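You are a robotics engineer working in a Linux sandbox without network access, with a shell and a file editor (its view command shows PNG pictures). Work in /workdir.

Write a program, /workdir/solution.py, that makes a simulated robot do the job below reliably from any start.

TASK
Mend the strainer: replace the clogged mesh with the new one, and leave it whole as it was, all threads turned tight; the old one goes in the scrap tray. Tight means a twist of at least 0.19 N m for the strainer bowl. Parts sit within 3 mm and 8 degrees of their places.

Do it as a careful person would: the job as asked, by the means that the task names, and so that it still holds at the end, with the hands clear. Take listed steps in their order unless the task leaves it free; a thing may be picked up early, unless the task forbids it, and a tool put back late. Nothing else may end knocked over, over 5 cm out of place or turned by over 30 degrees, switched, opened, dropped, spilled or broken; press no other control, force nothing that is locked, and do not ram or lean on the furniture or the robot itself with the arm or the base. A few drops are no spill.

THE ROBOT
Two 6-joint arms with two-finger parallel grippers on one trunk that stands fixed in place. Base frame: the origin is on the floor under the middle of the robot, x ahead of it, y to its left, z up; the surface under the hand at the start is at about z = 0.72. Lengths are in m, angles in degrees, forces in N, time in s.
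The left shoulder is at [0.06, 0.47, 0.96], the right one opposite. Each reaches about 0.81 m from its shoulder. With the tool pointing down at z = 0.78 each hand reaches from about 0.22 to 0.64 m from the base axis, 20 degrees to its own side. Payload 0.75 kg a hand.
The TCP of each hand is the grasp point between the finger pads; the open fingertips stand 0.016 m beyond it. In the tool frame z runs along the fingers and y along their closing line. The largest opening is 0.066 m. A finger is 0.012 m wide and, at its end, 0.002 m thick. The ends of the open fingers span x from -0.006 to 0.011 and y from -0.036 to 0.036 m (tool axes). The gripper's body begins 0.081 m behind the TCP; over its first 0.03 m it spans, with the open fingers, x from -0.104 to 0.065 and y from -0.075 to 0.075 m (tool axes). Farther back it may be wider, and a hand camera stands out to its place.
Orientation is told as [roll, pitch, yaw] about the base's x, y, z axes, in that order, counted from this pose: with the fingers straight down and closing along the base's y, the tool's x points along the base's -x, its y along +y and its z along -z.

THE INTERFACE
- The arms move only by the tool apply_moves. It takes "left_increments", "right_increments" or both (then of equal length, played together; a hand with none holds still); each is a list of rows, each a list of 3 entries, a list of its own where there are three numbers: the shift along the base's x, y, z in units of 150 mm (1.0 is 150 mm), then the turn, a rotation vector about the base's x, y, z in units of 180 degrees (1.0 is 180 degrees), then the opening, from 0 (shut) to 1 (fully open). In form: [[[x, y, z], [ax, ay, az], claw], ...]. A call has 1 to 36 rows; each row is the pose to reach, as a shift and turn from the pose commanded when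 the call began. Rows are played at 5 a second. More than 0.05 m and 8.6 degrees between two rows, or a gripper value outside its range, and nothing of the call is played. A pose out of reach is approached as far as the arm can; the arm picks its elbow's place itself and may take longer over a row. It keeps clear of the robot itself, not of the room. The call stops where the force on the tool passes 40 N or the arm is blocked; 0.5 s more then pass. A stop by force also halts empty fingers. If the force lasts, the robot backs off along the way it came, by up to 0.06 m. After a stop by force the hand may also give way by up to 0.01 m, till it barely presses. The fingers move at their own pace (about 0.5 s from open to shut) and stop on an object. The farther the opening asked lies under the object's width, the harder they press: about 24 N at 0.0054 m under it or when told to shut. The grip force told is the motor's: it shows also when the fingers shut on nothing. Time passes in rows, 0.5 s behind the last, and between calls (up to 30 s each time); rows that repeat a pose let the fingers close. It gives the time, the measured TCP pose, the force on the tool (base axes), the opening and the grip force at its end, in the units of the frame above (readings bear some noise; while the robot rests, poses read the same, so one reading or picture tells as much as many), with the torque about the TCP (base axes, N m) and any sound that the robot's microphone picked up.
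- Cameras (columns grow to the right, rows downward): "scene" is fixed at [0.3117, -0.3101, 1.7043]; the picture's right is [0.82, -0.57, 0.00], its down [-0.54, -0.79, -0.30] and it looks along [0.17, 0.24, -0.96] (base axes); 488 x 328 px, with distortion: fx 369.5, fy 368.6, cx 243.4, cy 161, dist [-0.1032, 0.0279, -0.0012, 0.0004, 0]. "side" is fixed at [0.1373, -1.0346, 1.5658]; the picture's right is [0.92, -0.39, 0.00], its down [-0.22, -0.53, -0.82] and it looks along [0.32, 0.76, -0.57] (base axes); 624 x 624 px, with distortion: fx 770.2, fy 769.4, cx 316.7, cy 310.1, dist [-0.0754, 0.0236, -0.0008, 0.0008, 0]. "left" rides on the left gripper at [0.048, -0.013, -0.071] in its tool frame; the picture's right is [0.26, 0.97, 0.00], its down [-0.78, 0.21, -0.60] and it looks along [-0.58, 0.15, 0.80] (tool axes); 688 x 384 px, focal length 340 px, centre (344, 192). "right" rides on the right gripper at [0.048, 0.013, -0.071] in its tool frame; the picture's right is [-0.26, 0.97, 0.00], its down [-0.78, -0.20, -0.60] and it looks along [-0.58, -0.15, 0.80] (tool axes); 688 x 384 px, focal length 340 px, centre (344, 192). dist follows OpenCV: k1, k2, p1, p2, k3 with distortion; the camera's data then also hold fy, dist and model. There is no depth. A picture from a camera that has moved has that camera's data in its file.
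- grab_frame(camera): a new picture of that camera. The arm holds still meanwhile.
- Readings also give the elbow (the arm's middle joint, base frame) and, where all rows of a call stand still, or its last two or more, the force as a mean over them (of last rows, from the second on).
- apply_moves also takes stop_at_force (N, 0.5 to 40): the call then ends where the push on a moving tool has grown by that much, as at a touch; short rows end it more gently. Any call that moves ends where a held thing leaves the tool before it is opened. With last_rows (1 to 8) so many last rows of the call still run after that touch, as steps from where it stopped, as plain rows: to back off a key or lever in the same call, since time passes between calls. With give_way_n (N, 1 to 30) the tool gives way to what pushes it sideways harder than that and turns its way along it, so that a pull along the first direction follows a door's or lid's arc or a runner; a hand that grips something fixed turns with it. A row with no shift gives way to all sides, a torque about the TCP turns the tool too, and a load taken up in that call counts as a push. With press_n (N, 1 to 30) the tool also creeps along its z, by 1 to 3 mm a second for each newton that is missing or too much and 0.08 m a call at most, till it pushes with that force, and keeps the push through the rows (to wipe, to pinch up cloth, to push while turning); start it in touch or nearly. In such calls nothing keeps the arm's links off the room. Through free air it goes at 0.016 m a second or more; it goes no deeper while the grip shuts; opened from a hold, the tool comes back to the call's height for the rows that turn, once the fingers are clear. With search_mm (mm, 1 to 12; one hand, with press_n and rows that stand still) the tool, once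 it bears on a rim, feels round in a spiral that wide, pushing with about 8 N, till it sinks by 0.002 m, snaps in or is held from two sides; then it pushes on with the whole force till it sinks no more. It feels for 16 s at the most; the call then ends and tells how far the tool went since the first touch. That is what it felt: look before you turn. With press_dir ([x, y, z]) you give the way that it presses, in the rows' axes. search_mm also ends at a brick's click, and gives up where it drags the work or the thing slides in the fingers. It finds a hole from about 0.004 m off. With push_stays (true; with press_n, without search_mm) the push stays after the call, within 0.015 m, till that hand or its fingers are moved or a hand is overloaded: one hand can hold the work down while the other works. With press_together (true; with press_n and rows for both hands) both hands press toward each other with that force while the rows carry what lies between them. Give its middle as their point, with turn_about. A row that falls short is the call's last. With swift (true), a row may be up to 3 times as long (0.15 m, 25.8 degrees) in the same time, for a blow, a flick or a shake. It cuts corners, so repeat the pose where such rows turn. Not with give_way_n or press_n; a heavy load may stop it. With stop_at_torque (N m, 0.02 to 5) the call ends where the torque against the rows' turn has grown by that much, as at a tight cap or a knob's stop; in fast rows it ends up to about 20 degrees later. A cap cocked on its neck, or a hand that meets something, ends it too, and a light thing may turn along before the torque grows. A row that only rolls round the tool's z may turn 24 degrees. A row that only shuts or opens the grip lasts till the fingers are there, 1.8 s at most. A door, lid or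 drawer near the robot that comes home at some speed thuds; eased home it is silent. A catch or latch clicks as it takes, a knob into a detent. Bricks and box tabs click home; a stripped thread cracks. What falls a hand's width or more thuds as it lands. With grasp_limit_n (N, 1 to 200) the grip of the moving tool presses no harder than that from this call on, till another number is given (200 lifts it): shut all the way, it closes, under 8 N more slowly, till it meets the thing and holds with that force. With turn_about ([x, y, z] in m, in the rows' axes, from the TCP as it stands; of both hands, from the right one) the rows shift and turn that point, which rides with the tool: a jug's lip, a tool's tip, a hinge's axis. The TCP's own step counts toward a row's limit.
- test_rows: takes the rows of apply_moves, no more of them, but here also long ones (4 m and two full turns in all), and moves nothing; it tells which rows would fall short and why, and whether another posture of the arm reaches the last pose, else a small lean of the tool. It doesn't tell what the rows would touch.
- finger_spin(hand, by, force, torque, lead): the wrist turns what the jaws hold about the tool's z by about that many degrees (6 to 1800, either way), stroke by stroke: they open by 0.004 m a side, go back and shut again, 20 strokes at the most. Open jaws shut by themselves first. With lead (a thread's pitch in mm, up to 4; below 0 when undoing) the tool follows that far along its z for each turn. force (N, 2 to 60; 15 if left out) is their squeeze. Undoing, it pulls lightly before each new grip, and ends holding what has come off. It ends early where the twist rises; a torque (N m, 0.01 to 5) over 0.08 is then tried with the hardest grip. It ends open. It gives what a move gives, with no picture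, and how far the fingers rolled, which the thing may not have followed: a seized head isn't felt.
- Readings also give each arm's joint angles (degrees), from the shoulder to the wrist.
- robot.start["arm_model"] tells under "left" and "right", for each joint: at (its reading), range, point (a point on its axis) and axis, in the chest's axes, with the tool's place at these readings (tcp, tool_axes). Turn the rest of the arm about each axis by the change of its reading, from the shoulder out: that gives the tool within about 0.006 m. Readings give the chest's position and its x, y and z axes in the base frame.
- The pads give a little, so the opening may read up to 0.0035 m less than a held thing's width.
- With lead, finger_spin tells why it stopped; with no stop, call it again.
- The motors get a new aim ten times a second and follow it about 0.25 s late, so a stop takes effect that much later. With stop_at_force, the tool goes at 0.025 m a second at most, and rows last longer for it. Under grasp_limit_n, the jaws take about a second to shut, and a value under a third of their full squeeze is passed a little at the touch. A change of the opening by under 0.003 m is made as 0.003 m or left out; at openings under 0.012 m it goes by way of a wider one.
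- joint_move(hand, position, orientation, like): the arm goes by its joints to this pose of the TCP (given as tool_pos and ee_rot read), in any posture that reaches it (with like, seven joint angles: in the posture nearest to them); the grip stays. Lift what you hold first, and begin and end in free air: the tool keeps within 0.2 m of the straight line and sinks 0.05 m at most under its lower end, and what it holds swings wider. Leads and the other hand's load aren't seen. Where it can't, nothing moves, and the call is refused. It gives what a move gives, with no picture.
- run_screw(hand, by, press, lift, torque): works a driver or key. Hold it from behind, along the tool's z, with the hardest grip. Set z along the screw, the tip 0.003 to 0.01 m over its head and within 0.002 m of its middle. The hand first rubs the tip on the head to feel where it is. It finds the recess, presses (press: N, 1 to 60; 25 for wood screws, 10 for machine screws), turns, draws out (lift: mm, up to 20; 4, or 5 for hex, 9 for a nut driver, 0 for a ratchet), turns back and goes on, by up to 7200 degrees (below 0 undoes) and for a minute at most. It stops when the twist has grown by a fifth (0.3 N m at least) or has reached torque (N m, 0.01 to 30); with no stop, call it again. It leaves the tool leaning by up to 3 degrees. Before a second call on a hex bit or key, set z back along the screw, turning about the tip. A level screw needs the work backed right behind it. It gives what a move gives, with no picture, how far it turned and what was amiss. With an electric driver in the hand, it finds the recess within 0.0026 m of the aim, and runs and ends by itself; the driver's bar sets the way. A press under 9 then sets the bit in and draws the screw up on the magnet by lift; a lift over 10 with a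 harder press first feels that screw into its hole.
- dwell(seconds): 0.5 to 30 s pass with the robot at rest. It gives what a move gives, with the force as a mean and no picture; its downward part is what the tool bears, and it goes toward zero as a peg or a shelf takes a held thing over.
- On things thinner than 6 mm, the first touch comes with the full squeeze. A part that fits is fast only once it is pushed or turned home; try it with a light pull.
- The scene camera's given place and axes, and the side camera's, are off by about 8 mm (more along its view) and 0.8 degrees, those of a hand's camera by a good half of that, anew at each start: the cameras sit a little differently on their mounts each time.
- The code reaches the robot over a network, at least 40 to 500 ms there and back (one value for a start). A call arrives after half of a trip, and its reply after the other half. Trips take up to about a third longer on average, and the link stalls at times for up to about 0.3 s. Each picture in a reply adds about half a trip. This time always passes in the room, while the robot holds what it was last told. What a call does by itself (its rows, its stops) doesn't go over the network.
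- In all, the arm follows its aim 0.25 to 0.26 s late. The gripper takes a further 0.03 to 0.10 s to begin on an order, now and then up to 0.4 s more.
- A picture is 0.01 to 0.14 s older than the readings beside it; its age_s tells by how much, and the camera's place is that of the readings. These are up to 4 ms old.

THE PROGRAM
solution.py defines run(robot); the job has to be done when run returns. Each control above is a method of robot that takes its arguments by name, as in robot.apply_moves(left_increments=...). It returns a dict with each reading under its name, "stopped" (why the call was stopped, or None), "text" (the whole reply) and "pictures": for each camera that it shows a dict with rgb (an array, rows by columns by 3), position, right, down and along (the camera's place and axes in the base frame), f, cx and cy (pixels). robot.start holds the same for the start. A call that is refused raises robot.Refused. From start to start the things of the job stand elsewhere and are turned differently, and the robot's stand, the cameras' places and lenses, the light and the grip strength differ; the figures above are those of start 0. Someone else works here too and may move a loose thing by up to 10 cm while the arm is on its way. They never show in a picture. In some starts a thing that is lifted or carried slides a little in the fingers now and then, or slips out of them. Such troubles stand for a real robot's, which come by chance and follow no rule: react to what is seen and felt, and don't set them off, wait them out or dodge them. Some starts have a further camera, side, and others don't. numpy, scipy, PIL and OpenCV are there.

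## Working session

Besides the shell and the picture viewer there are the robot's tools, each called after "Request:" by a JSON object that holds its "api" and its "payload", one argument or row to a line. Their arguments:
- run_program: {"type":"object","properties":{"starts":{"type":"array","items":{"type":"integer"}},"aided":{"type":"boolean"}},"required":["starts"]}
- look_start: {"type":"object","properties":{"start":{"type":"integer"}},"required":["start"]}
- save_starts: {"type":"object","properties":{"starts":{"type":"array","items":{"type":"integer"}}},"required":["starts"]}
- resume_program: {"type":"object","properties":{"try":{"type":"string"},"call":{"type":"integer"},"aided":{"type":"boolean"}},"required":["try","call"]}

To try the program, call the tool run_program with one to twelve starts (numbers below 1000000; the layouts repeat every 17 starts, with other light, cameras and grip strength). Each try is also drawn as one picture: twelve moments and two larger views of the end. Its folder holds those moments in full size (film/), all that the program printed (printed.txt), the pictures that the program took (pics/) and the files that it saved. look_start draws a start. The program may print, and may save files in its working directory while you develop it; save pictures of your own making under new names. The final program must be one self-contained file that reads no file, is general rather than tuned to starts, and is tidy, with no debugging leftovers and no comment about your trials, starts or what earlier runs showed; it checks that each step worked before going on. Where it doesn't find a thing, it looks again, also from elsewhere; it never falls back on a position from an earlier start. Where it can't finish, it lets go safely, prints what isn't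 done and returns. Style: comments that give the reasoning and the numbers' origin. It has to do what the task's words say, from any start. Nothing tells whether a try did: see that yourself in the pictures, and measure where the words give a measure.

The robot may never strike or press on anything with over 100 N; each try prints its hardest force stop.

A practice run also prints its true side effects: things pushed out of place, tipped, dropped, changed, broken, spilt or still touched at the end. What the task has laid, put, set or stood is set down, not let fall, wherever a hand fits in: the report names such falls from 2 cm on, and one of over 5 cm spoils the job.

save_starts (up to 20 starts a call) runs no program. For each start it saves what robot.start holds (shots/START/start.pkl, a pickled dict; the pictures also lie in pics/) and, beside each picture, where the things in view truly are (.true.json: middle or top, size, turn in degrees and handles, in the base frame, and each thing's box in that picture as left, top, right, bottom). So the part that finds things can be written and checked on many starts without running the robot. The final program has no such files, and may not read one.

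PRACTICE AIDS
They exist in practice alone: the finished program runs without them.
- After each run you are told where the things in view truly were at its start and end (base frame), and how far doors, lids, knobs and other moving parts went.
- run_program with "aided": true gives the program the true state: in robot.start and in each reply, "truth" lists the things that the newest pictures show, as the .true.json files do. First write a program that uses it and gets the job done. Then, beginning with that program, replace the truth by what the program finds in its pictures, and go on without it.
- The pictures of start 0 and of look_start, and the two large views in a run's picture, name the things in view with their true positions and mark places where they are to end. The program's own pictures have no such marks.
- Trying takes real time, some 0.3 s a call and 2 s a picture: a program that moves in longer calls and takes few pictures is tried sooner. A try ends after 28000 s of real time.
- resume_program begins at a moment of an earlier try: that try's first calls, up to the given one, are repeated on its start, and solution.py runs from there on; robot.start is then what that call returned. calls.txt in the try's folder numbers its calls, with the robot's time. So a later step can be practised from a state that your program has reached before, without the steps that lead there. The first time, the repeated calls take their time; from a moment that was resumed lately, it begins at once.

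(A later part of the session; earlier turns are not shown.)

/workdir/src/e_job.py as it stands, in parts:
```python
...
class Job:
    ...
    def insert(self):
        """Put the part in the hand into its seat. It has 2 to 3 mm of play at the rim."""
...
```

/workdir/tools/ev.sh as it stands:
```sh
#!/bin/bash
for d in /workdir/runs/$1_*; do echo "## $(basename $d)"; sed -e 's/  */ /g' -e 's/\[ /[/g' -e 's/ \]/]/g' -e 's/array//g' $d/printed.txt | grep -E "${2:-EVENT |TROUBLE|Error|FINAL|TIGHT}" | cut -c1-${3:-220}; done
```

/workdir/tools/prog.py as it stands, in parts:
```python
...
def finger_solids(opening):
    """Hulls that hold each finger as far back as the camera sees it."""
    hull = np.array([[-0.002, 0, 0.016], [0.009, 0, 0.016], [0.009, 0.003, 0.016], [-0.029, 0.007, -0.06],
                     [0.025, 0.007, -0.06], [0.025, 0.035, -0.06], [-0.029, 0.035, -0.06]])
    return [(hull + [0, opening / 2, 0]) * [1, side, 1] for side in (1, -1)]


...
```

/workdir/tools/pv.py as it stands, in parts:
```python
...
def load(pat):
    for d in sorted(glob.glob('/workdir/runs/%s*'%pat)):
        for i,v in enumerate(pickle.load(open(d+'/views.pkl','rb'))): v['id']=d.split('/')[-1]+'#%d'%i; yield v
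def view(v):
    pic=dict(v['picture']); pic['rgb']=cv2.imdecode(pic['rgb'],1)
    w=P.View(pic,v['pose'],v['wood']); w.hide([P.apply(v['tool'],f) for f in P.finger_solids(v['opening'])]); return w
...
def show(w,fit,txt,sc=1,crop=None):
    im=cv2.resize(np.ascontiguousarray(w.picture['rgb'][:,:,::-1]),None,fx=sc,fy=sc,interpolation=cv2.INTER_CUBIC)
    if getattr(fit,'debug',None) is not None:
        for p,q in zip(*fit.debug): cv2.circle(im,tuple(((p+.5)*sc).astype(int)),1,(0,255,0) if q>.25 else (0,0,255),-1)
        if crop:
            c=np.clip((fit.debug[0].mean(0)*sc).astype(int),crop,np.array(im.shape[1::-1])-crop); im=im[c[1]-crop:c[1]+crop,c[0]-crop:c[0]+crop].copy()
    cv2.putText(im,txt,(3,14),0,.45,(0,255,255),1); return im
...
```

Request:
{"api": "run_program", "payload": {
  "starts": [331,332,333,334,335,336,337,338,339,340,341,342]
}}

```text
start 331: the program ran to its end; ended at 1007 s after 368 calls; force stops 0; side effects: none; picture: runs/046_start331/film.png
truly, at the start (base frame, m): new mesh middle [0.431, 0.089, 0.765], turned 29.0 degrees; mesh plug middle [0.413, -0.03, 0.852], turned -90.0 degrees; strainer bowl middle [0.413, -0.03, 0.831], turned -90.0 degrees; clogged mesh middle [0.413, -0.03, 0.815], turned -90.0 degrees; scrap tray top [0.483, -0.28, 0.736], turned -90.0 degrees; strainer stand middle [0.413, -0.03, 0.765], turned -90.0 degrees; strainer kit board middle [0.453, -0.03, 0.732], turned -90.0 degrees; scrap tray middle [0.483, -0.28, 0.744], turned -90.0 degrees; leaflet middle [0.741, -0.104, 0.853], turned -84.0 degrees
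truly, at the end (base frame, m): new mesh middle [0.413, -0.032, 0.815], turned 20.0 degrees; mesh plug middle [0.413, -0.031, 0.852], turned -161.0 degrees; strainer bowl middle [0.413, -0.031, 0.831], turned -74.0 degrees; clogged mesh middle [0.482, -0.277, 0.769], turned -120.0 degrees; scrap tray top [0.483, -0.28, 0.736], turned -90.0 degrees; blue thermometer middle [0.548, 0.474, 0.743], turned -90.0 degrees; red thermometer middle [0.548, 0.546, 0.743], turned -90.0 degrees; blue valve cap middle [0.533, 0.615, 0.735], turned -90.0 degrees; square parts block middle [0.579, 0.51, 0.733], turned -90.0 degrees; air vent middle [0.61, 0.474, 0.762], turned -90.0 degrees; scrap tray middle [0.483, -0.28, 0.744], turned -90.0 degrees
The strainer is mended.

start 332: the program ran to its end; ended at 1350 s after 548 calls; force stops 0; side effects: none; picture: runs/046_start332/film.png
truly, at the start (base frame, m): new mesh middle [0.449, 0.17, 0.765], turned 36.0 degrees; mesh plug middle [0.463, -0.03, 0.852], turned -90.0 degrees; strainer bowl middle [0.463, -0.03, 0.831], turned -90.0 degrees; clogged mesh middle [0.463, -0.03, 0.815], turned -90.0 degrees; scrap tray top [0.533, -0.28, 0.736], turned -90.0 degrees; strainer stand middle [0.463, -0.03, 0.765], turned -90.0 degrees; scrap tray middle [0.533, -0.28, 0.744], turned -90.0 degrees; strainer kit board middle [0.503, -0.03, 0.732], turned -90.0 degrees
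truly, at the end (base frame, m): new mesh middle [0.465, -0.028, 0.815], turned 30.0 degrees; mesh plug middle [0.465, -0.028, 0.852], turned 38.0 degrees; strainer bowl middle [0.464, -0.028, 0.831], turned 150.0 degrees; clogged mesh middle [0.533, -0.276, 0.769], turned -116.0 degrees; scrap tray top [0.534, -0.279, 0.736], turned -90.0 degrees; blue thermometer middle [0.598, 0.474, 0.743], turned -90.0 degrees; red thermometer middle [0.598, 0.546, 0.743], turned -90.0 degrees; blue valve cap middle [0.583, 0.615, 0.735], turned -90.0 degrees; scrap tray middle [0.534, -0.279, 0.744], turned -90.0 degrees; square parts block middle [0.629, 0.51, 0.733], turned -90.0 degrees; blue valve cap middle [0.583, 0.68, 0.735], turned -90.0 degrees; air vent middle [0.66, 0.474, 0.762], turned -90.0 degrees; air vent middle [0.66, 0.546, 0.762], turned -90.0 degrees; blue valve cap middle [0.648, 0.615, 0.735], turned -90.0 degrees
Trying again: the strainer is not where it was.
Trying again: the strainer is not where it was.
The strainer is mended.

start 333: the program ran to its end; ended at 931 s after 347 calls; force stops 0; side effects: none; picture: runs/046_start333/film.png
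truly, at the start (base frame, m): new mesh middle [0.547, 0.312, 0.765], turned -143.0 degrees; mesh plug middle [0.463, 0.07, 0.852], turned -90.0 degrees; strainer bowl middle [0.463, 0.07, 0.831], turned -90.0 degrees; clogged mesh middle [0.463, 0.07, 0.815], turned -90.0 degrees; scrap tray top [0.533, -0.18, 0.736], turned -90.0 degrees; strainer stand middle [0.463, 0.07, 0.765], turned -90.0 degrees; scrap tray middle [0.533, -0.18, 0.744], turned -90.0 degrees; strainer kit board middle [0.503, 0.07, 0.732], turned -90.0 degrees
truly, at the end (base frame, m): new mesh middle [0.463, 0.07, 0.815], turned -170.0 degrees; mesh plug middle [0.463, 0.07, 0.852], turned 175.0 degrees; strainer bowl middle [0.463, 0.07, 0.831], turned -46.0 degrees; clogged mesh middle [0.532, -0.178, 0.769], turned -112.0 degrees; scrap tray top [0.533, -0.18, 0.736], turned -90.0 degrees; blue thermometer middle [0.598, 0.574, 0.743], turned -90.0 degrees; red thermometer middle [0.598, 0.646, 0.743], turned -90.0 degrees; air vent middle [0.66, 0.574, 0.762], turned -90.0 degrees; square parts block middle [0.629, 0.61, 0.733], turned -90.0 degrees; blue valve cap middle [0.583, 0.715, 0.735], turned -90.0 degrees; air vent middle [0.66, 0.646, 0.762], turned -90.0 degrees
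The strainer is mended.

start 334: the program ran to its end; ended at 1102 s after 381 calls; force stops 0; side effects: none; picture: runs/046_start334/film.png
truly, at the start (base frame, m): new mesh middle [0.464, 0.237, 0.765], turned 158.0 degrees; mesh plug middle [0.413, -0.03, 0.852], turned -90.0 degrees; strainer bowl middle [0.413, -0.03, 0.831], turned -90.0 degrees; clogged mesh middle [0.413, -0.03, 0.815], turned -90.0 degrees; scrap tray top [0.483, -0.28, 0.736], turned -90.0 degrees; scrap tray middle [0.483, -0.28, 0.744], turned -90.0 degrees; strainer stand middle [0.413, -0.03, 0.765], turned -90.0 degrees; strainer kit board middle [0.453, -0.03, 0.732], turned -90.0 degrees
truly, at the end (base frame, m): new mesh middle [0.413, -0.03, 0.815], turned 130.0 degrees; mesh plug middle [0.413, -0.031, 0.852], turned -160.0 degrees; strainer bowl middle [0.413, -0.031, 0.831], turned -57.0 degrees; clogged mesh middle [0.483, -0.278, 0.769], turned -119.0 degrees; scrap tray top [0.483, -0.28, 0.736], turned -90.0 degrees; blue thermometer middle [0.548, 0.474, 0.743], turned -90.0 degrees; red thermometer middle [0.548, 0.546, 0.743], turned -90.0 degrees; blue valve cap middle [0.533, 0.615, 0.735], turned -90.0 degrees; square parts block middle [0.579, 0.51, 0.733], turned -90.0 degrees; scrap tray middle [0.483, -0.28, 0.744], turned -90.0 degrees; air vent middle [0.61, 0.474, 0.762], turned -90.0 degrees; air vent middle [0.61, 0.546, 0.762], turned -90.0 degrees; blue valve cap middle [0.533, 0.68, 0.735], turned -90.0 degrees; blue valve cap middle [0.598, 0.615, 0.735], turned -90.0 degrees; blue valve cap middle [0.598, 0.68, 0.735], turned -90.0 degrees
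Trying again: the bowl has slid in the fingers.
The strainer is mended.

start 335: the program ran to its end; ended at 1083 s after 442 calls; force stops 0; side effects: none; picture: runs/046_start335/film.png
truly, at the start (base frame, m): new mesh middle [0.516, 0.119, 0.765], turned -72.0 degrees; mesh plug middle [0.463, -0.03, 0.852], turned -90.0 degrees; strainer bowl middle [0.463, -0.03, 0.831], turned -90.0 degrees; clogged mesh middle [0.463, -0.03, 0.815], turned -90.0 degrees; scrap tray top [0.533, -0.28, 0.736], turned -90.0 degrees; strainer stand middle [0.463, -0.03, 0.765], turned -90.0 degrees; strainer kit board middle [0.503, -0.03, 0.732], turned -90.0 degrees; scrap tray middle [0.533, -0.28, 0.744], turned -90.0 degrees
truly, at the end (base frame, m): new mesh middle [0.463, -0.051, 0.815], turned -87.0 degrees; mesh plug middle [0.463, -0.051, 0.852], turned -21.0 degrees; strainer bowl middle [0.462, -0.051, 0.831], turned -171.0 degrees; clogged mesh middle [0.533, -0.276, 0.769], turned -73.0 degrees; scrap tray top [0.533, -0.279, 0.736], turned -90.0 degrees; blue thermometer middle [0.598, 0.474, 0.743], turned -90.0 degrees; red thermometer middle [0.598, 0.546, 0.743], turned -90.0 degrees; blue valve cap middle [0.583, 0.615, 0.735], turned -90.0 degrees; square parts block middle [0.629, 0.51, 0.733], turned -90.0 degrees; scrap tray middle [0.533, -0.279, 0.744], turned -90.0 degrees; blue valve cap middle [0.583, 0.68, 0.735], turned -90.0 degrees; air vent middle [0.66, 0.474, 0.762], turned -90.0 degrees; air vent middle [0.66, 0.546, 0.762], turned -90.0 degrees; blue valve cap middle [0.648, 0.615, 0.735], turned -90.0 degrees
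Trying again: the bowl slipped in the fingers.
The strainer is mended.

start 336: the program ran to its end; ended at 915 s after 322 calls; force stops 0; side effects: none; picture: runs/046_start336/film.png
truly, at the start (base frame, m): new mesh middle [0.366, 0.063, 0.765], turned -146.0 degrees; mesh plug middle [0.413, -0.13, 0.852], turned -90.0 degrees; strainer bowl middle [0.413, -0.13, 0.831], turned -90.0 degrees; clogged mesh middle [0.413, -0.13, 0.815], turned -90.0 degrees; scrap tray top [0.483, -0.38, 0.736], turned -90.0 degrees; strainer stand middle [0.413, -0.13, 0.765], turned -90.0 degrees; scrap tray middle [0.483, -0.38, 0.744], turned -90.0 degrees; strainer kit board middle [0.453, -0.13, 0.732], turned -90.0 degrees
truly, at the end (base frame, m): new mesh middle [0.413, -0.13, 0.815], turned -162.0 degrees; mesh plug middle [0.413, -0.129, 0.852], turned -87.0 degrees; strainer bowl middle [0.413, -0.13, 0.831], turned -50.0 degrees; clogged mesh middle [0.483, -0.377, 0.769], turned -122.0 degrees; scrap tray top [0.483, -0.38, 0.736], turned -90.0 degrees; scrap tray middle [0.483, -0.38, 0.744], turned -90.0 degrees; blue valve cap middle [0.533, 0.515, 0.735], turned -90.0 degrees; red thermometer middle [0.548, 0.446, 0.743], turned -90.0 degrees; blue thermometer middle [0.548, 0.374, 0.743], turned -90.0 degrees; air vent middle [0.61, 0.446, 0.762], turned -90.0 degrees; square parts block middle [0.579, 0.41, 0.733], turned -90.0 degrees; air vent middle [0.61, 0.374, 0.762], turned -90.0 degrees
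The strainer is mended.

start 337: the program ran to its end; ended at 958 s after 349 calls; force stops 0; side effects: none; picture: runs/046_start337/film.png
truly, at the start (base frame, m): new mesh middle [0.478, 0.171, 0.765], turned 101.0 degrees; mesh plug middle [0.463, -0.08, 0.852], turned -90.0 degrees; strainer bowl middle [0.463, -0.08, 0.831], turned -90.0 degrees; clogged mesh middle [0.463, -0.08, 0.815], turned -90.0 degrees; scrap tray top [0.533, -0.33, 0.736], turned -90.0 degrees; strainer stand middle [0.463, -0.08, 0.765], turned -90.0 degrees; strainer kit board middle [0.503, -0.08, 0.732], turned -90.0 degrees; scrap tray middle [0.533, -0.33, 0.744], turned -90.0 degrees
truly, at the end (base frame, m): new mesh middle [0.463, -0.08, 0.815], turned 86.0 degrees; mesh plug middle [0.463, -0.08, 0.852], turned 17.0 degrees; strainer bowl middle [0.463, -0.08, 0.831], turned -55.0 degrees; clogged mesh middle [0.532, -0.331, 0.769], turned -119.0 degrees; scrap tray top [0.533, -0.33, 0.736], turned -90.0 degrees; scrap tray middle [0.533, -0.33, 0.744], turned -90.0 degrees; red thermometer middle [0.598, 0.496, 0.743], turned -90.0 degrees; blue valve cap middle [0.583, 0.565, 0.735], turned -90.0 degrees; blue thermometer middle [0.598, 0.424, 0.743], turned -90.0 degrees; blue valve cap middle [0.583, 0.63, 0.735], turned -90.0 degrees; square parts block middle [0.629, 0.46, 0.733], turned -90.0 degrees; air vent middle [0.66, 0.496, 0.762], turned -90.0 degrees; air vent middle [0.66, 0.424, 0.762], turned -90.0 degrees; blue valve cap middle [0.648, 0.565, 0.735], turned -90.0 degrees; blue valve cap middle [0.648, 0.63, 0.735], turned -90.0 degrees
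The strainer is mended.

start 338: the program ran to its end; ended at 1086 s after 368 calls; force stops 0; side effects: none; picture: runs/046_start338/film.png
truly, at the start (base frame, m): new mesh middle [0.478, 0.123, 0.765], turned -132.0 degrees; mesh plug middle [0.413, -0.03, 0.852], turned -90.0 degrees; strainer bowl middle [0.413, -0.03, 0.831], turned -90.0 degrees; clogged mesh middle [0.413, -0.03, 0.815], turned -90.0 degrees; scrap tray top [0.483, -0.28, 0.736], turned -90.0 degrees; strainer stand middle [0.413, -0.03, 0.765], turned -90.0 degrees; strainer kit board middle [0.453, -0.03, 0.732], turned -90.0 degrees; scrap tray middle [0.483, -0.28, 0.744], turned -90.0 degrees
truly, at the end (base frame, m): new mesh middle [0.414, -0.03, 0.815], turned -147.0 degrees; strainer bowl middle [0.413, -0.03, 0.831], turned -52.0 degrees; blue thermometer middle [0.548, 0.474, 0.743], turned -90.0 degrees; red thermometer middle [0.548, 0.546, 0.743], turned -90.0 degrees; blue valve cap middle [0.533, 0.615, 0.735], turned -90.0 degrees; square parts block middle [0.579, 0.51, 0.733], turned -90.0 degrees; air vent middle [0.61, 0.474, 0.762], turned -90.0 degrees; scrap tray middle [0.483, -0.28, 0.744], turned -90.0 degrees; air vent middle [0.61, 0.546, 0.762], turned -90.0 degrees; blue valve cap middle [0.533, 0.68, 0.735], turned -90.0 degrees; blue valve cap middle [0.598, 0.615, 0.735], turned -90.0 degrees; blue valve cap middle [0.598, 0.68, 0.735], turned -90.0 degrees
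The strainer is mended.

start 339: the program ran to its end; ended at 1045 s after 348 calls; force stops 0; side effects: none; picture: runs/046_start339/film.png
truly, at the start (base frame, m): new mesh middle [0.48, 0.043, 0.765], turned 107.0 degrees; mesh plug middle [0.463, -0.08, 0.852], turned -90.0 degrees; strainer bowl middle [0.463, -0.08, 0.831], turned -90.0 degrees; clogged mesh middle [0.463, -0.08, 0.815], turned -90.0 degrees; scrap tray top [0.533, -0.33, 0.736], turned -90.0 degrees; scrap tray middle [0.533, -0.33, 0.744], turned -90.0 degrees; strainer stand middle [0.463, -0.08, 0.765], turned -90.0 degrees; strainer kit board middle [0.503, -0.08, 0.732], turned -90.0 degrees
truly, at the end (base frame, m): new mesh middle [0.463, -0.08, 0.815], turned 95.0 degrees; mesh plug middle [0.463, -0.08, 0.852], turned 6.0 degrees; strainer bowl middle [0.463, -0.08, 0.831], turned -31.0 degrees; clogged mesh middle [0.532, -0.33, 0.769], turned -118.0 degrees; scrap tray top [0.532, -0.33, 0.736], turned -90.0 degrees; red thermometer middle [0.598, 0.496, 0.743], turned -90.0 degrees; scrap tray middle [0.532, -0.33, 0.744], turned -90.0 degrees; blue valve cap middle [0.583, 0.565, 0.735], turned -90.0 degrees; blue thermometer middle [0.598, 0.424, 0.743], turned -90.0 degrees; blue valve cap middle [0.583, 0.63, 0.735], turned -90.0 degrees; square parts block middle [0.629, 0.46, 0.733], turned -90.0 degrees; air vent middle [0.66, 0.496, 0.762], turned -90.0 degrees; air vent middle [0.66, 0.424, 0.762], turned -90.0 degrees; blue valve cap middle [0.648, 0.565, 0.735], turned -90.0 degrees; blue valve cap middle [0.648, 0.63, 0.735], turned -90.0 degrees
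The strainer is mended.

start 340: the program ran to its end; ended at 1126 s after 447 calls; force stops 0; side effects: none; picture: runs/046_start340/film.png
truly, at the start (base frame, m): new mesh middle [0.463, 0.127, 0.765], turned 153.0 degrees; mesh plug middle [0.513, -0.08, 0.852], turned -90.0 degrees; strainer bowl middle [0.513, -0.08, 0.831], turned -90.0 degrees; clogged mesh middle [0.513, -0.08, 0.815], turned -90.0 degrees; scrap tray top [0.583, -0.33, 0.736], turned -90.0 degrees; strainer stand middle [0.513, -0.08, 0.765], turned -90.0 degrees; strainer kit board middle [0.553, -0.08, 0.732], turned -90.0 degrees; scrap tray middle [0.583, -0.33, 0.744], turned -90.0 degrees
truly, at the end (base frame, m): new mesh middle [0.514, -0.08, 0.815], turned 146.0 degrees; mesh plug middle [0.514, -0.08, 0.852], turned -87.0 degrees; strainer bowl middle [0.513, -0.08, 0.831], turned 144.0 degrees; clogged mesh middle [0.583, -0.33, 0.769], turned -116.0 degrees; scrap tray top [0.584, -0.329, 0.736], turned -90.0 degrees; scrap tray middle [0.584, -0.329, 0.744], turned -90.0 degrees; red thermometer middle [0.648, 0.496, 0.743], turned -90.0 degrees; blue valve cap middle [0.633, 0.565, 0.735], turned -90.0 degrees; blue thermometer middle [0.648, 0.424, 0.743], turned -90.0 degrees; blue valve cap middle [0.633, 0.63, 0.735], turned -90.0 degrees
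The strainer is mended.

start 341: the program ran to its end; ended at 1038 s after 366 calls; force stops 0; side effects: none; picture: runs/046_start341/film.png
truly, at the start (base frame, m): new mesh middle [0.405, 0.122, 0.765], turned -11.0 degrees; mesh plug middle [0.413, -0.03, 0.852], turned -90.0 degrees; strainer bowl middle [0.413, -0.03, 0.831], turned -90.0 degrees; clogged mesh middle [0.413, -0.03, 0.815], turned -90.0 degrees; scrap tray top [0.483, -0.28, 0.736], turned -90.0 degrees; strainer stand middle [0.413, -0.03, 0.765], turned -90.0 degrees; strainer kit board middle [0.453, -0.03, 0.732], turned -90.0 degrees; scrap tray middle [0.483, -0.28, 0.744], turned -90.0 degrees
truly, at the end (base frame, m): new mesh middle [0.414, -0.03, 0.815], turned -22.0 degrees; mesh plug middle [0.413, -0.03, 0.852], turned 5.0 degrees; strainer bowl middle [0.413, -0.03, 0.831], turned -47.0 degrees; clogged mesh middle [0.48, -0.277, 0.769], turned -121.0 degrees; blue thermometer middle [0.548, 0.474, 0.743], turned -90.0 degrees; red thermometer middle [0.548, 0.546, 0.743], turned -90.0 degrees; blue valve cap middle [0.533, 0.615, 0.735], turned -90.0 degrees; square parts block middle [0.579, 0.51, 0.733], turned -90.0 degrees; scrap tray middle [0.483, -0.28, 0.744], turned -90.0 degrees; air vent middle [0.61, 0.474, 0.762], turned -90.0 degrees; air vent middle [0.61, 0.546, 0.762], turned -90.0 degrees; blue valve cap middle [0.533, 0.68, 0.735], turned -90.0 degrees; blue valve cap middle [0.598, 0.615, 0.735], turned -90.0 degrees; blue valve cap middle [0.598, 0.68, 0.735], turned -90.0 degrees
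The strainer is mended.

start 342: the program ran to its end; ended at 1099 s after 417 calls; force stops 0; side effects: none; picture: runs/046_start342/film.png
truly, at the start (base frame, m): new mesh middle [0.553, 0.086, 0.765], turned 95.0 degrees; mesh plug middle [0.463, -0.08, 0.852], turned -90.0 degrees; strainer bowl middle [0.463, -0.08, 0.831], turned -90.0 degrees; clogged mesh middle [0.463, -0.08, 0.815], turned -90.0 degrees; scrap tray top [0.533, -0.33, 0.736], turned -90.0 degrees; strainer stand middle [0.463, -0.08, 0.765], turned -90.0 degrees; strainer kit board middle [0.503, -0.08, 0.732], turned -90.0 degrees; scrap tray middle [0.533, -0.33, 0.744], turned -90.0 degrees
truly, at the end (base frame, m): new mesh middle [0.463, -0.08, 0.815], turned 89.0 degrees; mesh plug middle [0.463, -0.08, 0.852], turned 130.0 degrees; strainer bowl middle [0.463, -0.08, 0.831], turned -133.0 degrees; clogged mesh middle [0.533, -0.326, 0.769], turned -118.0 degrees; scrap tray top [0.533, -0.33, 0.736], turned -90.0 degrees; scrap tray middle [0.533, -0.33, 0.744], turned -90.0 degrees; red thermometer middle [0.598, 0.496, 0.743], turned -90.0 degrees; blue valve cap middle [0.583, 0.565, 0.735], turned -90.0 degrees; blue thermometer middle [0.598, 0.424, 0.743], turned -90.0 degrees; blue valve cap middle [0.583, 0.63, 0.735], turned -90.0 degrees; square parts block middle [0.629, 0.46, 0.733], turned -90.0 degrees; air vent middle [0.66, 0.496, 0.762], turned -90.0 degrees; air vent middle [0.66, 0.424, 0.762], turned -90.0 degrees; blue valve cap middle [0.648, 0.565, 0.735], turned -90.0 degrees; blue valve cap middle [0.648, 0.63, 0.735], turned -90.0 degrees
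Trying again: the plug is not where it was.
Trying again: the bowl has slid in the fingers.
The strainer is mended.
```

View /workdir/runs/046_start338/film.png

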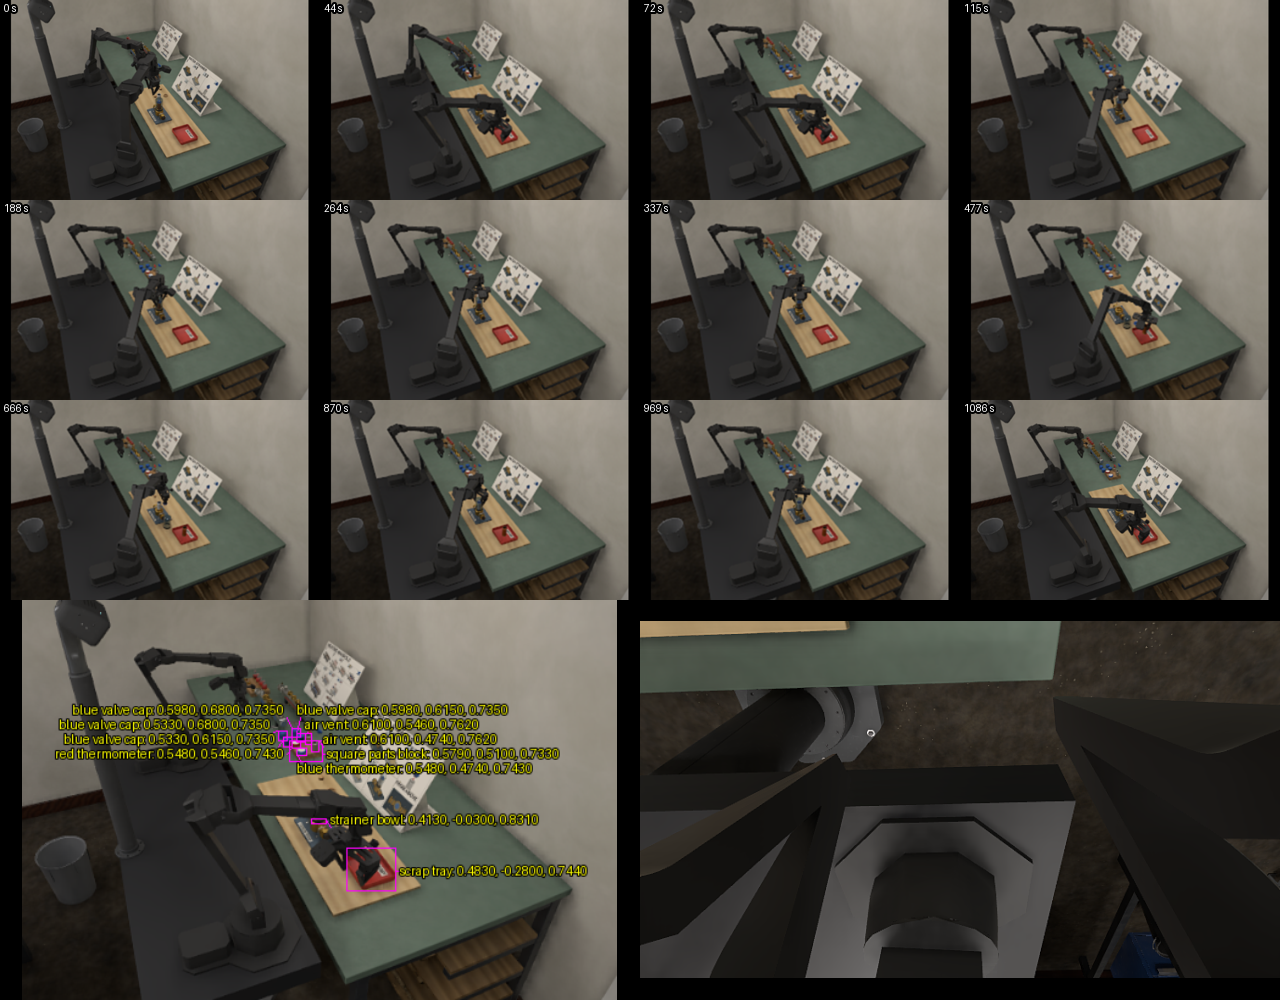

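```bash
cd /workdir; cp tools/wrapper.txt solution.py
```

```text
(no output)
```

Request:
{"api": "run_program", "payload": {
  "starts": [335,332],
  "aided": true
}}

```text
start 335: the program ran to its end; ended at 1094 s after 441 calls; force stops 0; side effects: none; picture: runs/047_start335/film.png
truly, at the start (base frame, m): new mesh middle [0.516, 0.119, 0.765], turned -72.0 degrees; mesh plug middle [0.463, -0.03, 0.852], turned -90.0 degrees; strainer bowl middle [0.463, -0.03, 0.831], turned -90.0 degrees; clogged mesh middle [0.463, -0.03, 0.815], turned -90.0 degrees; scrap tray top [0.533, -0.28, 0.736], turned -90.0 degrees; strainer stand middle [0.463, -0.03, 0.765], turned -90.0 degrees; strainer kit board middle [0.503, -0.03, 0.732], turned -90.0 degrees; scrap tray middle [0.533, -0.28, 0.744], turned -90.0 degrees
truly, at the end (base frame, m): new mesh middle [0.465, -0.028, 0.815], turned -86.0 degrees; mesh plug middle [0.465, -0.028, 0.852], turned 170.0 degrees; strainer bowl middle [0.464, -0.029, 0.831], turned 135.0 degrees; clogged mesh middle [0.534, -0.277, 0.769], turned -116.0 degrees; scrap tray top [0.534, -0.279, 0.736], turned -90.0 degrees; blue thermometer middle [0.598, 0.474, 0.743], turned -90.0 degrees; red thermometer middle [0.598, 0.546, 0.743], turned -90.0 degrees; blue valve cap middle [0.583, 0.615, 0.735], turned -90.0 degrees; square parts block middle [0.629, 0.51, 0.733], turned -90.0 degrees; scrap tray middle [0.534, -0.279, 0.744], turned -90.0 degrees; blue valve cap middle [0.583, 0.68, 0.735], turned -90.0 degrees; air vent middle [0.66, 0.474, 0.762], turned -90.0 degrees; air vent middle [0.66, 0.546, 0.762], turned -90.0 degrees; blue valve cap middle [0.648, 0.615, 0.735], turned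 -90.0 degrees

start 332: the program ran to its end; ended at 1445 s after 579 calls; force stops 0; side effects: none; picture: runs/047_start332/film.png
truly, at the start (base frame, m): new mesh middle [0.449, 0.17, 0.765], turned 36.0 degrees; mesh plug middle [0.463, -0.03, 0.852], turned -90.0 degrees; strainer bowl middle [0.463, -0.03, 0.831], turned -90.0 degrees; clogged mesh middle [0.463, -0.03, 0.815], turned -90.0 degrees; scrap tray top [0.533, -0.28, 0.736], turned -90.0 degrees; strainer stand middle [0.463, -0.03, 0.765], turned -90.0 degrees; scrap tray middle [0.533, -0.28, 0.744], turned -90.0 degrees; strainer kit board middle [0.503, -0.03, 0.732], turned -90.0 degrees
truly, at the end (base frame, m): new mesh middle [0.464, -0.03, 0.815], turned 25.0 degrees; mesh plug middle [0.464, -0.029, 0.852], turned 41.0 degrees; strainer bowl middle [0.463, -0.03, 0.831], turned 148.0 degrees; clogged mesh middle [0.533, -0.278, 0.769], turned -117.0 degrees; scrap tray top [0.533, -0.28, 0.736], turned -90.0 degrees; blue thermometer middle [0.598, 0.474, 0.743], turned -90.0 degrees; red thermometer middle [0.598, 0.546, 0.743], turned -90.0 degrees; blue valve cap middle [0.583, 0.615, 0.735], turned -90.0 degrees; scrap tray middle [0.533, -0.28, 0.744], turned -90.0 degrees; square parts block middle [0.629, 0.51, 0.733], turned -90.0 degrees; blue valve cap middle [0.583, 0.68, 0.735], turned -90.0 degrees; air vent middle [0.66, 0.474, 0.762], turned -90.0 degrees; air vent middle [0.66, 0.546, 0.762], turned -90.0 degrees; blue valve cap middle [0.648, 0.615, 0.735], turned -90.0 degrees
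```

```bash
cd /workdir; tools/ev.sh 047 'Trying|Giving|CRASH|SLID|MOVED|UNSOUND|STROKES|THREAD|STOP' 170; grep -c . runs/046_start335/calls.txt; awk '{print $4}' runs/046_start335/calls.txt | cut -c1-1 | tr -d '\n' | fold -w 200; echo; ls runs/046_start335/pics | grep png | tr '\n' ' ' | sed 's/_right.png//g'
```

```text
## 047_start332
STROKES right lean 8 swing 60
THREAD 1 (False, np.False_) turned 1320
look#38 c169 bring right 27/70 UNSOUND chg [0.0 0.0 0.0] stand [-0.7 -0.4] true [0.0 0.0] -90.0
look#39 c175 let_go right 30/60 UNSOUND chg [0.0 0.0 0.0] stand [-0.7 -0.4] true [0.0 0.0] -90.0
look#43 c191 bring right 4/10 UNSOUND chg [0.0 0.0 0.0] stand [-0.7 -0.1] true [0.0 0.0] -90.0
look#58 c257 take right 30/62 UNSOUND chg [0.0 0.0 0.0] stand [0.7 -0.1] true [0.0 0.0] -90.0
look#59 c261 bring right 89/111 UNSOUND chg [0.0 0.0 0.0] stand [0.7 -0.1] true [0.0 0.0] -90.0
look#60 c264 bring right 49/76 UNSOUND chg [0.0 0.0 0.0] stand [0.7 -0.1] true [0.0 0.0] -90.0
look#61 c271 look_at_strainer right 46/71 UNSOUND chg [0.0 0.0 0.0] stand [0.7 -0.1] true [0.0 0.0] -90.0
Trying again: the strainer is not where it was.
look#62 c275 bring right 76/135 UNSOUND chg [0.0 0.0 0.0] stand [0.7 -0.1] true [0.0 0.0] -90.0
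look#63 c278 bring right 28/53 UNSOUND chg [0.0 0.0 0.0] stand [0.7 -0.1] true [0.0 0.0] -90.0
look#69 c305 bring right 34/52 UNSOUND chg [0.0 0.0 0.0] stand [-0.1 2.5] true [0.0 0.0] -90.0
look#70 c308 bring right 21/50 UNSOUND chg [0.0 0.0 0.0] stand [-0.1 2.5] true [0.0 0.0] -90.0
look#71 c315 look_at_strainer right 27/70 UNSOUND chg [0.0 0.0 0.0] stand [-0.1 2.5] true [0.0 0.0] -90.0
Trying again: the strainer is not where it was.
 feel bowl SLID 16.6 share 0.51 at [0.6 1.1 840.7] tilt 14 err [-2.4 -4.9 -1.3] truetilt 1
Trying again: the bowl hangs askew over the strainer.
 feel bowl SLID 15.6 share 0.67 at [6.7 -123.6 844.4] tilt 12 err [0.7 0.4 -0.6] truetilt 13
STROKES right lean 12 swing 60
THREAD -1 (np.True_, np.True_) turned 1088
## 047_start335
STROKES right lean 20 swing 60
THREAD 1 (False, np.False_) turned 1320
look#39 c173 let_go right 39/48 UNSOUND chg [0.0 0.0 0.0] stand [-0.8 0.4] true [0.0 0.0] -90.0
look#43 c192 bring right 0/5 UNSOUND chg [0.0 0.0 0.0] stand [-0.7 1.3] true [0.0 0.0] -90.0
STROKES right lean 20 swing 60
THREAD -1 (np.True_, np.True_) turned 1100
442
jaajaaggaagagagagaaagagagaagaagaaaagagaaaaaaagagaaaaagagaaaaagagaaaaaaagagaaaaaaagagaaaaagagaaaaaaagagaaaaaaagagaaaaaaaaaaaaggaagaagaaaaaaagagaaaaaaagaagaaagaaaaagaagaaaagaagaaaaaaaagagagaaaagaagagaaa
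aaaaagagaaaagaaaaagagaaaaaaaagagagaaaaagaagaaagaaaaagagagaaaaagagagaaagaaaaagaaagaagagaaaaaagaagagaaaaagaagaaagaaagaagaaaadagagaaaadagagaaaadagagaaaaaadagagaaaaaadagagaaaaaadagagaaaaaadagagaaaaaadagag
aaaaadadadadadadadadadadadadadagaagaaagaga
000_left.png 000 000_scene.png 000_side.png 010_scene.png 011_side.png 015_left.png 018_left.png 021_left.png 023_left.png 029 032 034 038 042 049 052 062 065 072 074 082 084 094 096 106 108 115 118 127 129 138 141 156 157 160 164 172 175 183 187 191 198 201 207 210 220 222 224 230 233 235 245 247 252 259_left.png 261_left.png 271_left.png 273_left.png 275_left.png 281_left.png 285_left.png 289_left.png 295 298 300 306 308 310 314 321 325 328 330 338 341 343 349 353 357 361 364 372 374 381 383 391 393 402 404 414 416 425 427 437 439 448 450 483 486 491 493 
```

```bash
cd /workdir; cat > /tmp/f2.py <<'EOF'
import sys; sys.path.insert(0,'/workdir/tools')
from pv import *
vs=list(load('047_start332')); ims=[]
class F: pass
for i in (38,58,59,60,61,71):
    v=vs[i]; w=view(v); f=F(); f.debug=v['kit']; ims.append(show(w,f,str(i),.75))
cv2.imwrite('view/m.png',np.vstack([np.hstack(ims[:3]),np.hstack(ims[3:])]))
d='runs/046_start335/pics/'
ims=[cv2.resize(cv2.imread(d+'%03d_right.png'%i),None,fx=.75,fy=.75) for i in (118,127,129,138,141,156)]
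cv2.imwrite('view/n.png',np.vstack([np.hstack(ims[:3]),np.hstack(ims[3:])]))
EOF
python /tmp/f2.py; sed -n 108,142p runs/046_start335/calls.txt | tr '\n' ';'
```

```text
108 285.8 s apply_moves;109 287.1 s apply_moves;110 287.2 s grab_frame;111 293.4 s apply_moves;112 293.5 s grab_frame;113 295.7 s apply_moves;114 297.9 s apply_moves;115 299.6 s apply_moves;116 301.8 s apply_moves;117 303.2 s apply_moves;118 309.4 s apply_moves;119 310.7 s apply_moves;120 313.9 s apply_moves;121 317.1 s apply_moves;122 324.9 s apply_moves;123 332.7 s apply_moves;124 333.6 s apply_moves;125 333.7 s grab_frame;126 333.9 s grab_frame;127 341.8 s apply_moves;128 346.0 s apply_moves;129 346.1 s grab_frame;130 350.1 s apply_moves;131 354.6 s apply_moves;132 354.7 s grab_frame;133 356.9 s apply_moves;134 359.1 s apply_moves;135 361.2 s apply_moves;136 363.4 s apply_moves;137 364.8 s apply_moves;138 371.0 s apply_moves;139 372.3 s apply_moves;140 372.4 s grab_frame;141 378.6 s apply_moves;142 378.7 s grab_frame;
```

View /workdir/view/m.png

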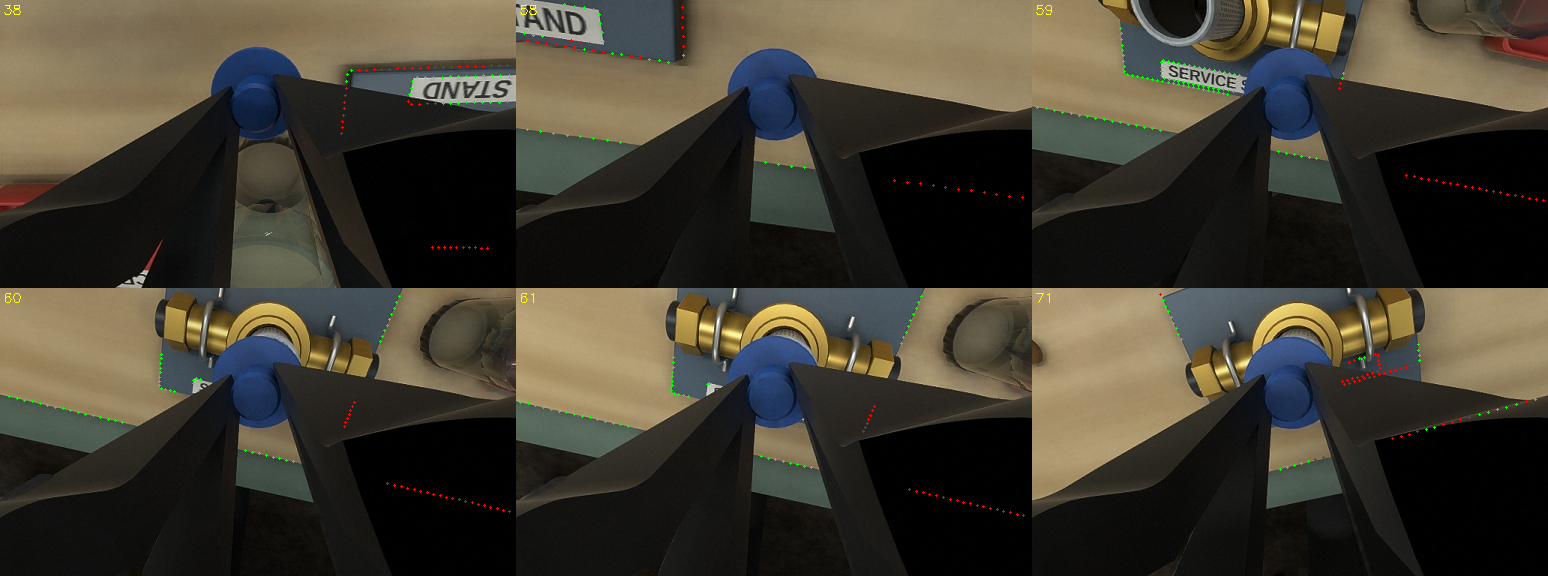

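View /workdir/view/n.png

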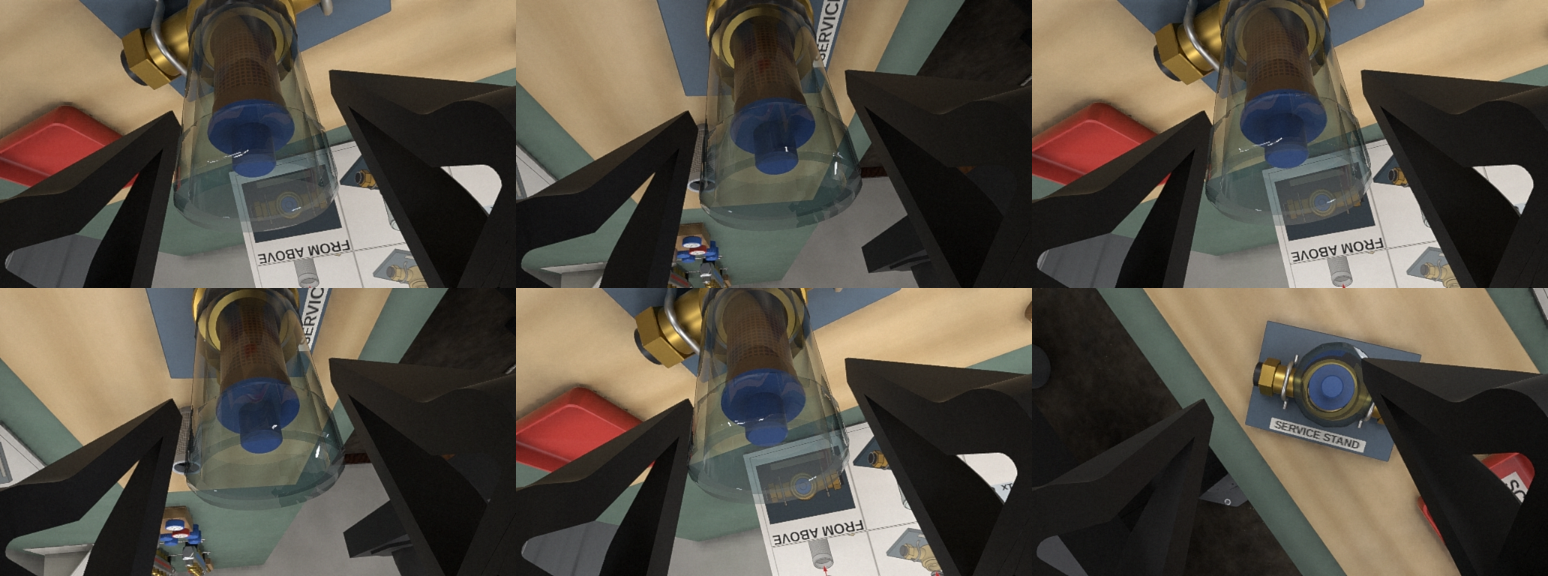

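```bash
cd /workdir; cat > solution.py <<'EOF'
def run(robot):
    s=robot.start
    print(s['text'][:900])
    r=robot.grab_frame(camera='right'); r=robot.grab_frame(camera='side')
    print([(t['name'],t['centre'],t['yaw'],t['tilt']) for t in r.get('truth',[]) if 'strainer' in t['name'] or 'mesh' in t['name']])
EOF
python - <<'EOF'
import sys; sys.path.insert(0,'/workdir/tools')
from pv import *
vs=list(load('047_start332')); v=vs[59]; print(v['mount'][:3,3], v['opening'])
for f in P.finger_solids(v['opening']): print(((f-v['mount'][:3,3])@v['mount'][:3,2]).round(4))
EOF
```

```text
[ 0.03854127  0.01027551 -0.06039287] 0.0134
[0.0852 0.0789 0.0784 0.0387 0.0076 0.0033 0.0344]
[0.0873 0.0809 0.0814 0.043  0.0118 0.0161 0.0473]
```

Request:
{"api": "resume_program", "payload": {
  "try": "046_start335",
  "call": 117,
  "aided": true
}}

```text
start 335: the program ran to its end; ended at 303 s after 2 calls; force stops 0; side effects: strainer bowl is still touched; picture: runs/048_start335/film.png
truly, at the start (base frame, m): new mesh middle [0.516, 0.119, 0.765], turned -72.0 degrees; mesh plug middle [0.463, -0.03, 0.852], turned -90.0 degrees; strainer bowl middle [0.463, -0.03, 0.831], turned -90.0 degrees; clogged mesh middle [0.463, -0.03, 0.815], turned -90.0 degrees; scrap tray top [0.533, -0.28, 0.736], turned -90.0 degrees; strainer stand middle [0.463, -0.03, 0.765], turned -90.0 degrees; strainer kit board middle [0.503, -0.03, 0.732], turned -90.0 degrees; scrap tray middle [0.533, -0.28, 0.744], turned -90.0 degrees
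truly, at the end (base frame, m): new mesh middle [0.516, 0.119, 0.765], turned -72.0 degrees; mesh plug middle [0.464, -0.029, 0.852], turned -90.0 degrees; strainer bowl middle [0.464, -0.029, 0.837], turned -89.0 degrees; clogged mesh middle [0.464, -0.029, 0.815], turned -90.0 degrees; scrap tray top [0.533, -0.28, 0.736], turned -90.0 degrees; strainer stand middle [0.464, -0.029, 0.765], turned -90.0 degrees; strainer kit board middle [0.503, -0.03, 0.732], turned -90.0 degrees; scrap tray middle [0.533, -0.28, 0.744], turned -90.0 degrees; leaflet middle [0.804, 0.026, 0.853], turned -97.0 degrees; blue thermometer middle [0.598, 0.474, 0.743], turned -90.0 degrees; red thermometer middle [0.598, 0.546, 0.743], turned -90.0 degrees; blue valve cap middle [0.583, 0.615, 0.735], turned -90.0 degrees; square parts block middle [0.629, 0.51, 0.733], turned -90.0 degrees; blue valve cap middle [0.583, 0.68, 0.735], turned -90.0 degrees; air vent middle [0.66, 0.474, 0.762], turned -90.0 degrees; air vent middle [0.66, 0.546, 0.762], turned -90.0 degrees
time_s: 303.2
left_tool_pos: [0.3142, 0.4954, 0.9923]
left_ee_rot: [-2.5, 1.2, 160.3]
left_contact_force: [-0.2, -0.1, 0.3]
left_mean force: [-0.02, -0.12, 0.19]
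left_moment: [0.0, 0.0, 0.05]
left_gripper_width: 0.066
left_gripper_force: 0.1
left_joint angles: [-4.3, -19.4, 0.0, 123.1, -1.9, 74.2, 156.5]
left_elbow: [0.0161, 0.4671, 1.263]
right_tool_pos: [0.4702, -0.0251, 0.8596]
right_ee_rot: [-3.7, -24.6, -9.2]
right_contact_force: [1.4, 0.6, 0.0]
right_mean force: [1.2, 0.67, 0.32]
right_moment: [0.06, -0.05, -0.02]
right_gripper_width: 0.0476
right_gripper_force: 27.1
right_joint angles: [54.9, 54.3, 0.0, 44.4, -24.5, 74.9, 70.0]
right_elbow: [0.2199, -0.242, 1.087]
right joints allow a turn about the tool's z of: [100.0, -240.0]
chest position: [0.0, 0.0, 0.96]
chest axes: [[1.0, 0.0, 0.0], [0.0, 1.0, 0.0001], [0.0, -0.0001, 1.0]]
[('new mesh', [0.516, 0.119, 0.765], -72.0, 0), ('mesh plug', [0.464, -0.029, 0.852], -90.0, 0), ('strainer bowl', [0.464, -0.029, 0.837], -89.0, 0), ('clogged mesh', [0.464, -0.029, 0.815], -90.0, 0), ('strainer stand', [0.464, -0.029, 0.765], -90.0, 0), ('strainer kit board', [0.503, -0.03, 0.732], -90.0, 0)]
```

Request:
{"api": "resume_program", "payload": {
  "try": "046_start335",
  "call": 118,
  "aided": true
}}

```text
start 335: the program ran to its end; ended at 310 s after 2 calls; force stops 0; side effects: strainer bowl is still touched; picture: runs/049_start335/film.png
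truly, at the start (base frame, m): new mesh middle [0.516, 0.119, 0.765], turned -72.0 degrees; mesh plug middle [0.463, -0.03, 0.852], turned -90.0 degrees; strainer bowl middle [0.463, -0.03, 0.831], turned -90.0 degrees; clogged mesh middle [0.463, -0.03, 0.815], turned -90.0 degrees; scrap tray top [0.533, -0.28, 0.736], turned -90.0 degrees; strainer stand middle [0.463, -0.03, 0.765], turned -90.0 degrees; strainer kit board middle [0.503, -0.03, 0.732], turned -90.0 degrees; scrap tray middle [0.533, -0.28, 0.744], turned -90.0 degrees
truly, at the end (base frame, m): new mesh middle [0.516, 0.119, 0.765], turned -71.0 degrees; mesh plug middle [0.463, -0.051, 0.852], turned -50.0 degrees; strainer bowl middle [0.464, -0.052, 0.837], turned -48.0 degrees; clogged mesh middle [0.463, -0.051, 0.815], turned -49.0 degrees; scrap tray top [0.533, -0.28, 0.736], turned -90.0 degrees; strainer stand middle [0.463, -0.052, 0.765], turned -49.0 degrees; strainer kit board middle [0.503, -0.03, 0.732], turned -90.0 degrees; scrap tray middle [0.533, -0.28, 0.744], turned -90.0 degrees; leaflet middle [0.804, 0.026, 0.853], turned -97.0 degrees; blue thermometer middle [0.598, 0.474, 0.743], turned -90.0 degrees; red thermometer middle [0.598, 0.546, 0.743], turned -90.0 degrees; blue valve cap middle [0.583, 0.615, 0.735], turned -90.0 degrees; square parts block middle [0.629, 0.51, 0.733], turned -90.0 degrees; blue valve cap middle [0.583, 0.68, 0.735], turned -90.0 degrees; air vent middle [0.66, 0.474, 0.762], turned -90.0 degrees; air vent middle [0.66, 0.546, 0.762], turned -90.0 degrees
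time_s: 309.4
left_tool_pos: [0.3142, 0.4954, 0.9923]
left_ee_rot: [-2.5, 1.2, 160.3]
left_contact_force: [-0.2, -0.1, 0.3]
left_moment: [-0.01, -0.02, 0.03]
left_gripper_width: 0.066
left_gripper_force: 0.0
left_joint angles: [-4.3, -19.4, 0.0, 123.1, -1.9, 74.2, 156.5]
left_elbow: [0.016, 0.4673, 1.2629]
right_tool_pos: [0.452, -0.0185, 0.8473]
right_ee_rot: [0.9, -15.0, 110.3]
right_contact_force: [2.3, 7.5, 3.7]
right_moment: [-0.47, 0.43, -0.16]
right_gripper_width: 0.0368
right_gripper_force: 26.7
right_joint angles: [44.4, 55.3, 0.0, 42.7, 14.3, 77.0, -68.6]
right_elbow: [0.26, -0.274, 1.0821]
right joints allow a turn about the tool's z of: [240.0, -100.0]
chest position: [-0.0002, 0.0001, 0.96]
chest axes: [[1.0, 0.0, 0.0002], [0.0, 1.0, 0.0], [-0.0002, 0.0, 1.0]]
[('new mesh', [0.516, 0.119, 0.765], -71.0, 0), ('mesh plug', [0.463, -0.051, 0.852], -50.0, 0), ('strainer bowl', [0.464, -0.052, 0.837], -48.0, 0), ('clogged mesh', [0.463, -0.051, 0.815], -49.0, 0), ('strainer stand', [0.463, -0.052, 0.765], -49.0, 0), ('strainer kit board', [0.503, -0.03, 0.732], -90.0, 0)]
```

```bash
cd /workdir; cat > solution.py <<'EOF'
import numpy as np
def run(robot):
    def show(tag,r):
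        g=robot.grab_frame(camera='right'); T={t['name']:t for t in g['truth']}
        print(tag,r['right_tool_pos'],r['right_contact_force'],r['right_moment'],r['right_gripper_width'],r['stopped'],[(T[n]['centre'],T[n]['yaw'],T[n]['tilt']) for n in('strainer bowl','strainer stand') if n in T])
    show('0',robot.start)
    for i in range(4): show('turn',robot.apply_moves(right_increments=[[[0,0,0],[0,0,3/180],0]]*3))
    for i in range(3): show('lift',robot.apply_moves(right_increments=[[[0,0,.006/.15],[0,0,0],0]]*3))
EOF
python - <<'EOF'
import pickle,numpy as np
for d in ('047_start335','047_start332'):
    L=pickle.load(open('runs/%s/log.pkl'%d,'rb')); out=[]
    for i,(k,kw,r) in enumerate(L[:150]):
        if k=='grab_frame' and i>35:
            t=[t for t in r['truth'] if t['name']=='strainer bowl']
            if t: out.append('%d:%.0f/%.3f'%(i,t[0]['yaw'],t[0]['centre'][2]))
    print(d,*out)
EOF
```

```text
047_start335 37:32/0.831 39:32/0.831 46:153/0.832 48:153/0.832 54:-87/0.833 56:-87/0.833 64:34/0.833 66:34/0.833 74:155/0.834 76:155/0.834 81:-85/0.835 83:-85/0.835 91:35/0.835 93:35/0.835 101:155/0.836 103:155/0.836 109:-85/0.837 111:-85/0.837 118:34/0.837 120:34/0.837 125:152/0.837 128:152/0.837 132:152/0.837 141:151/0.919 144:141/0.844 149:141/0.776
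047_start332 37:32/0.831 39:32/0.831 44:152/0.832 46:152/0.832 54:-87/0.833 56:-87/0.833 64:33/0.833 66:33/0.833 71:154/0.834 73:154/0.834 81:-86/0.835 83:-86/0.835 91:34/0.835 93:34/0.835 101:154/0.836 103:154/0.836 111:-86/0.837 113:-86/0.837 121:33/0.837 123:33/0.837 131:154/0.837 134:154/0.837 138:154/0.837 144:151/0.924 147:141/0.841
```

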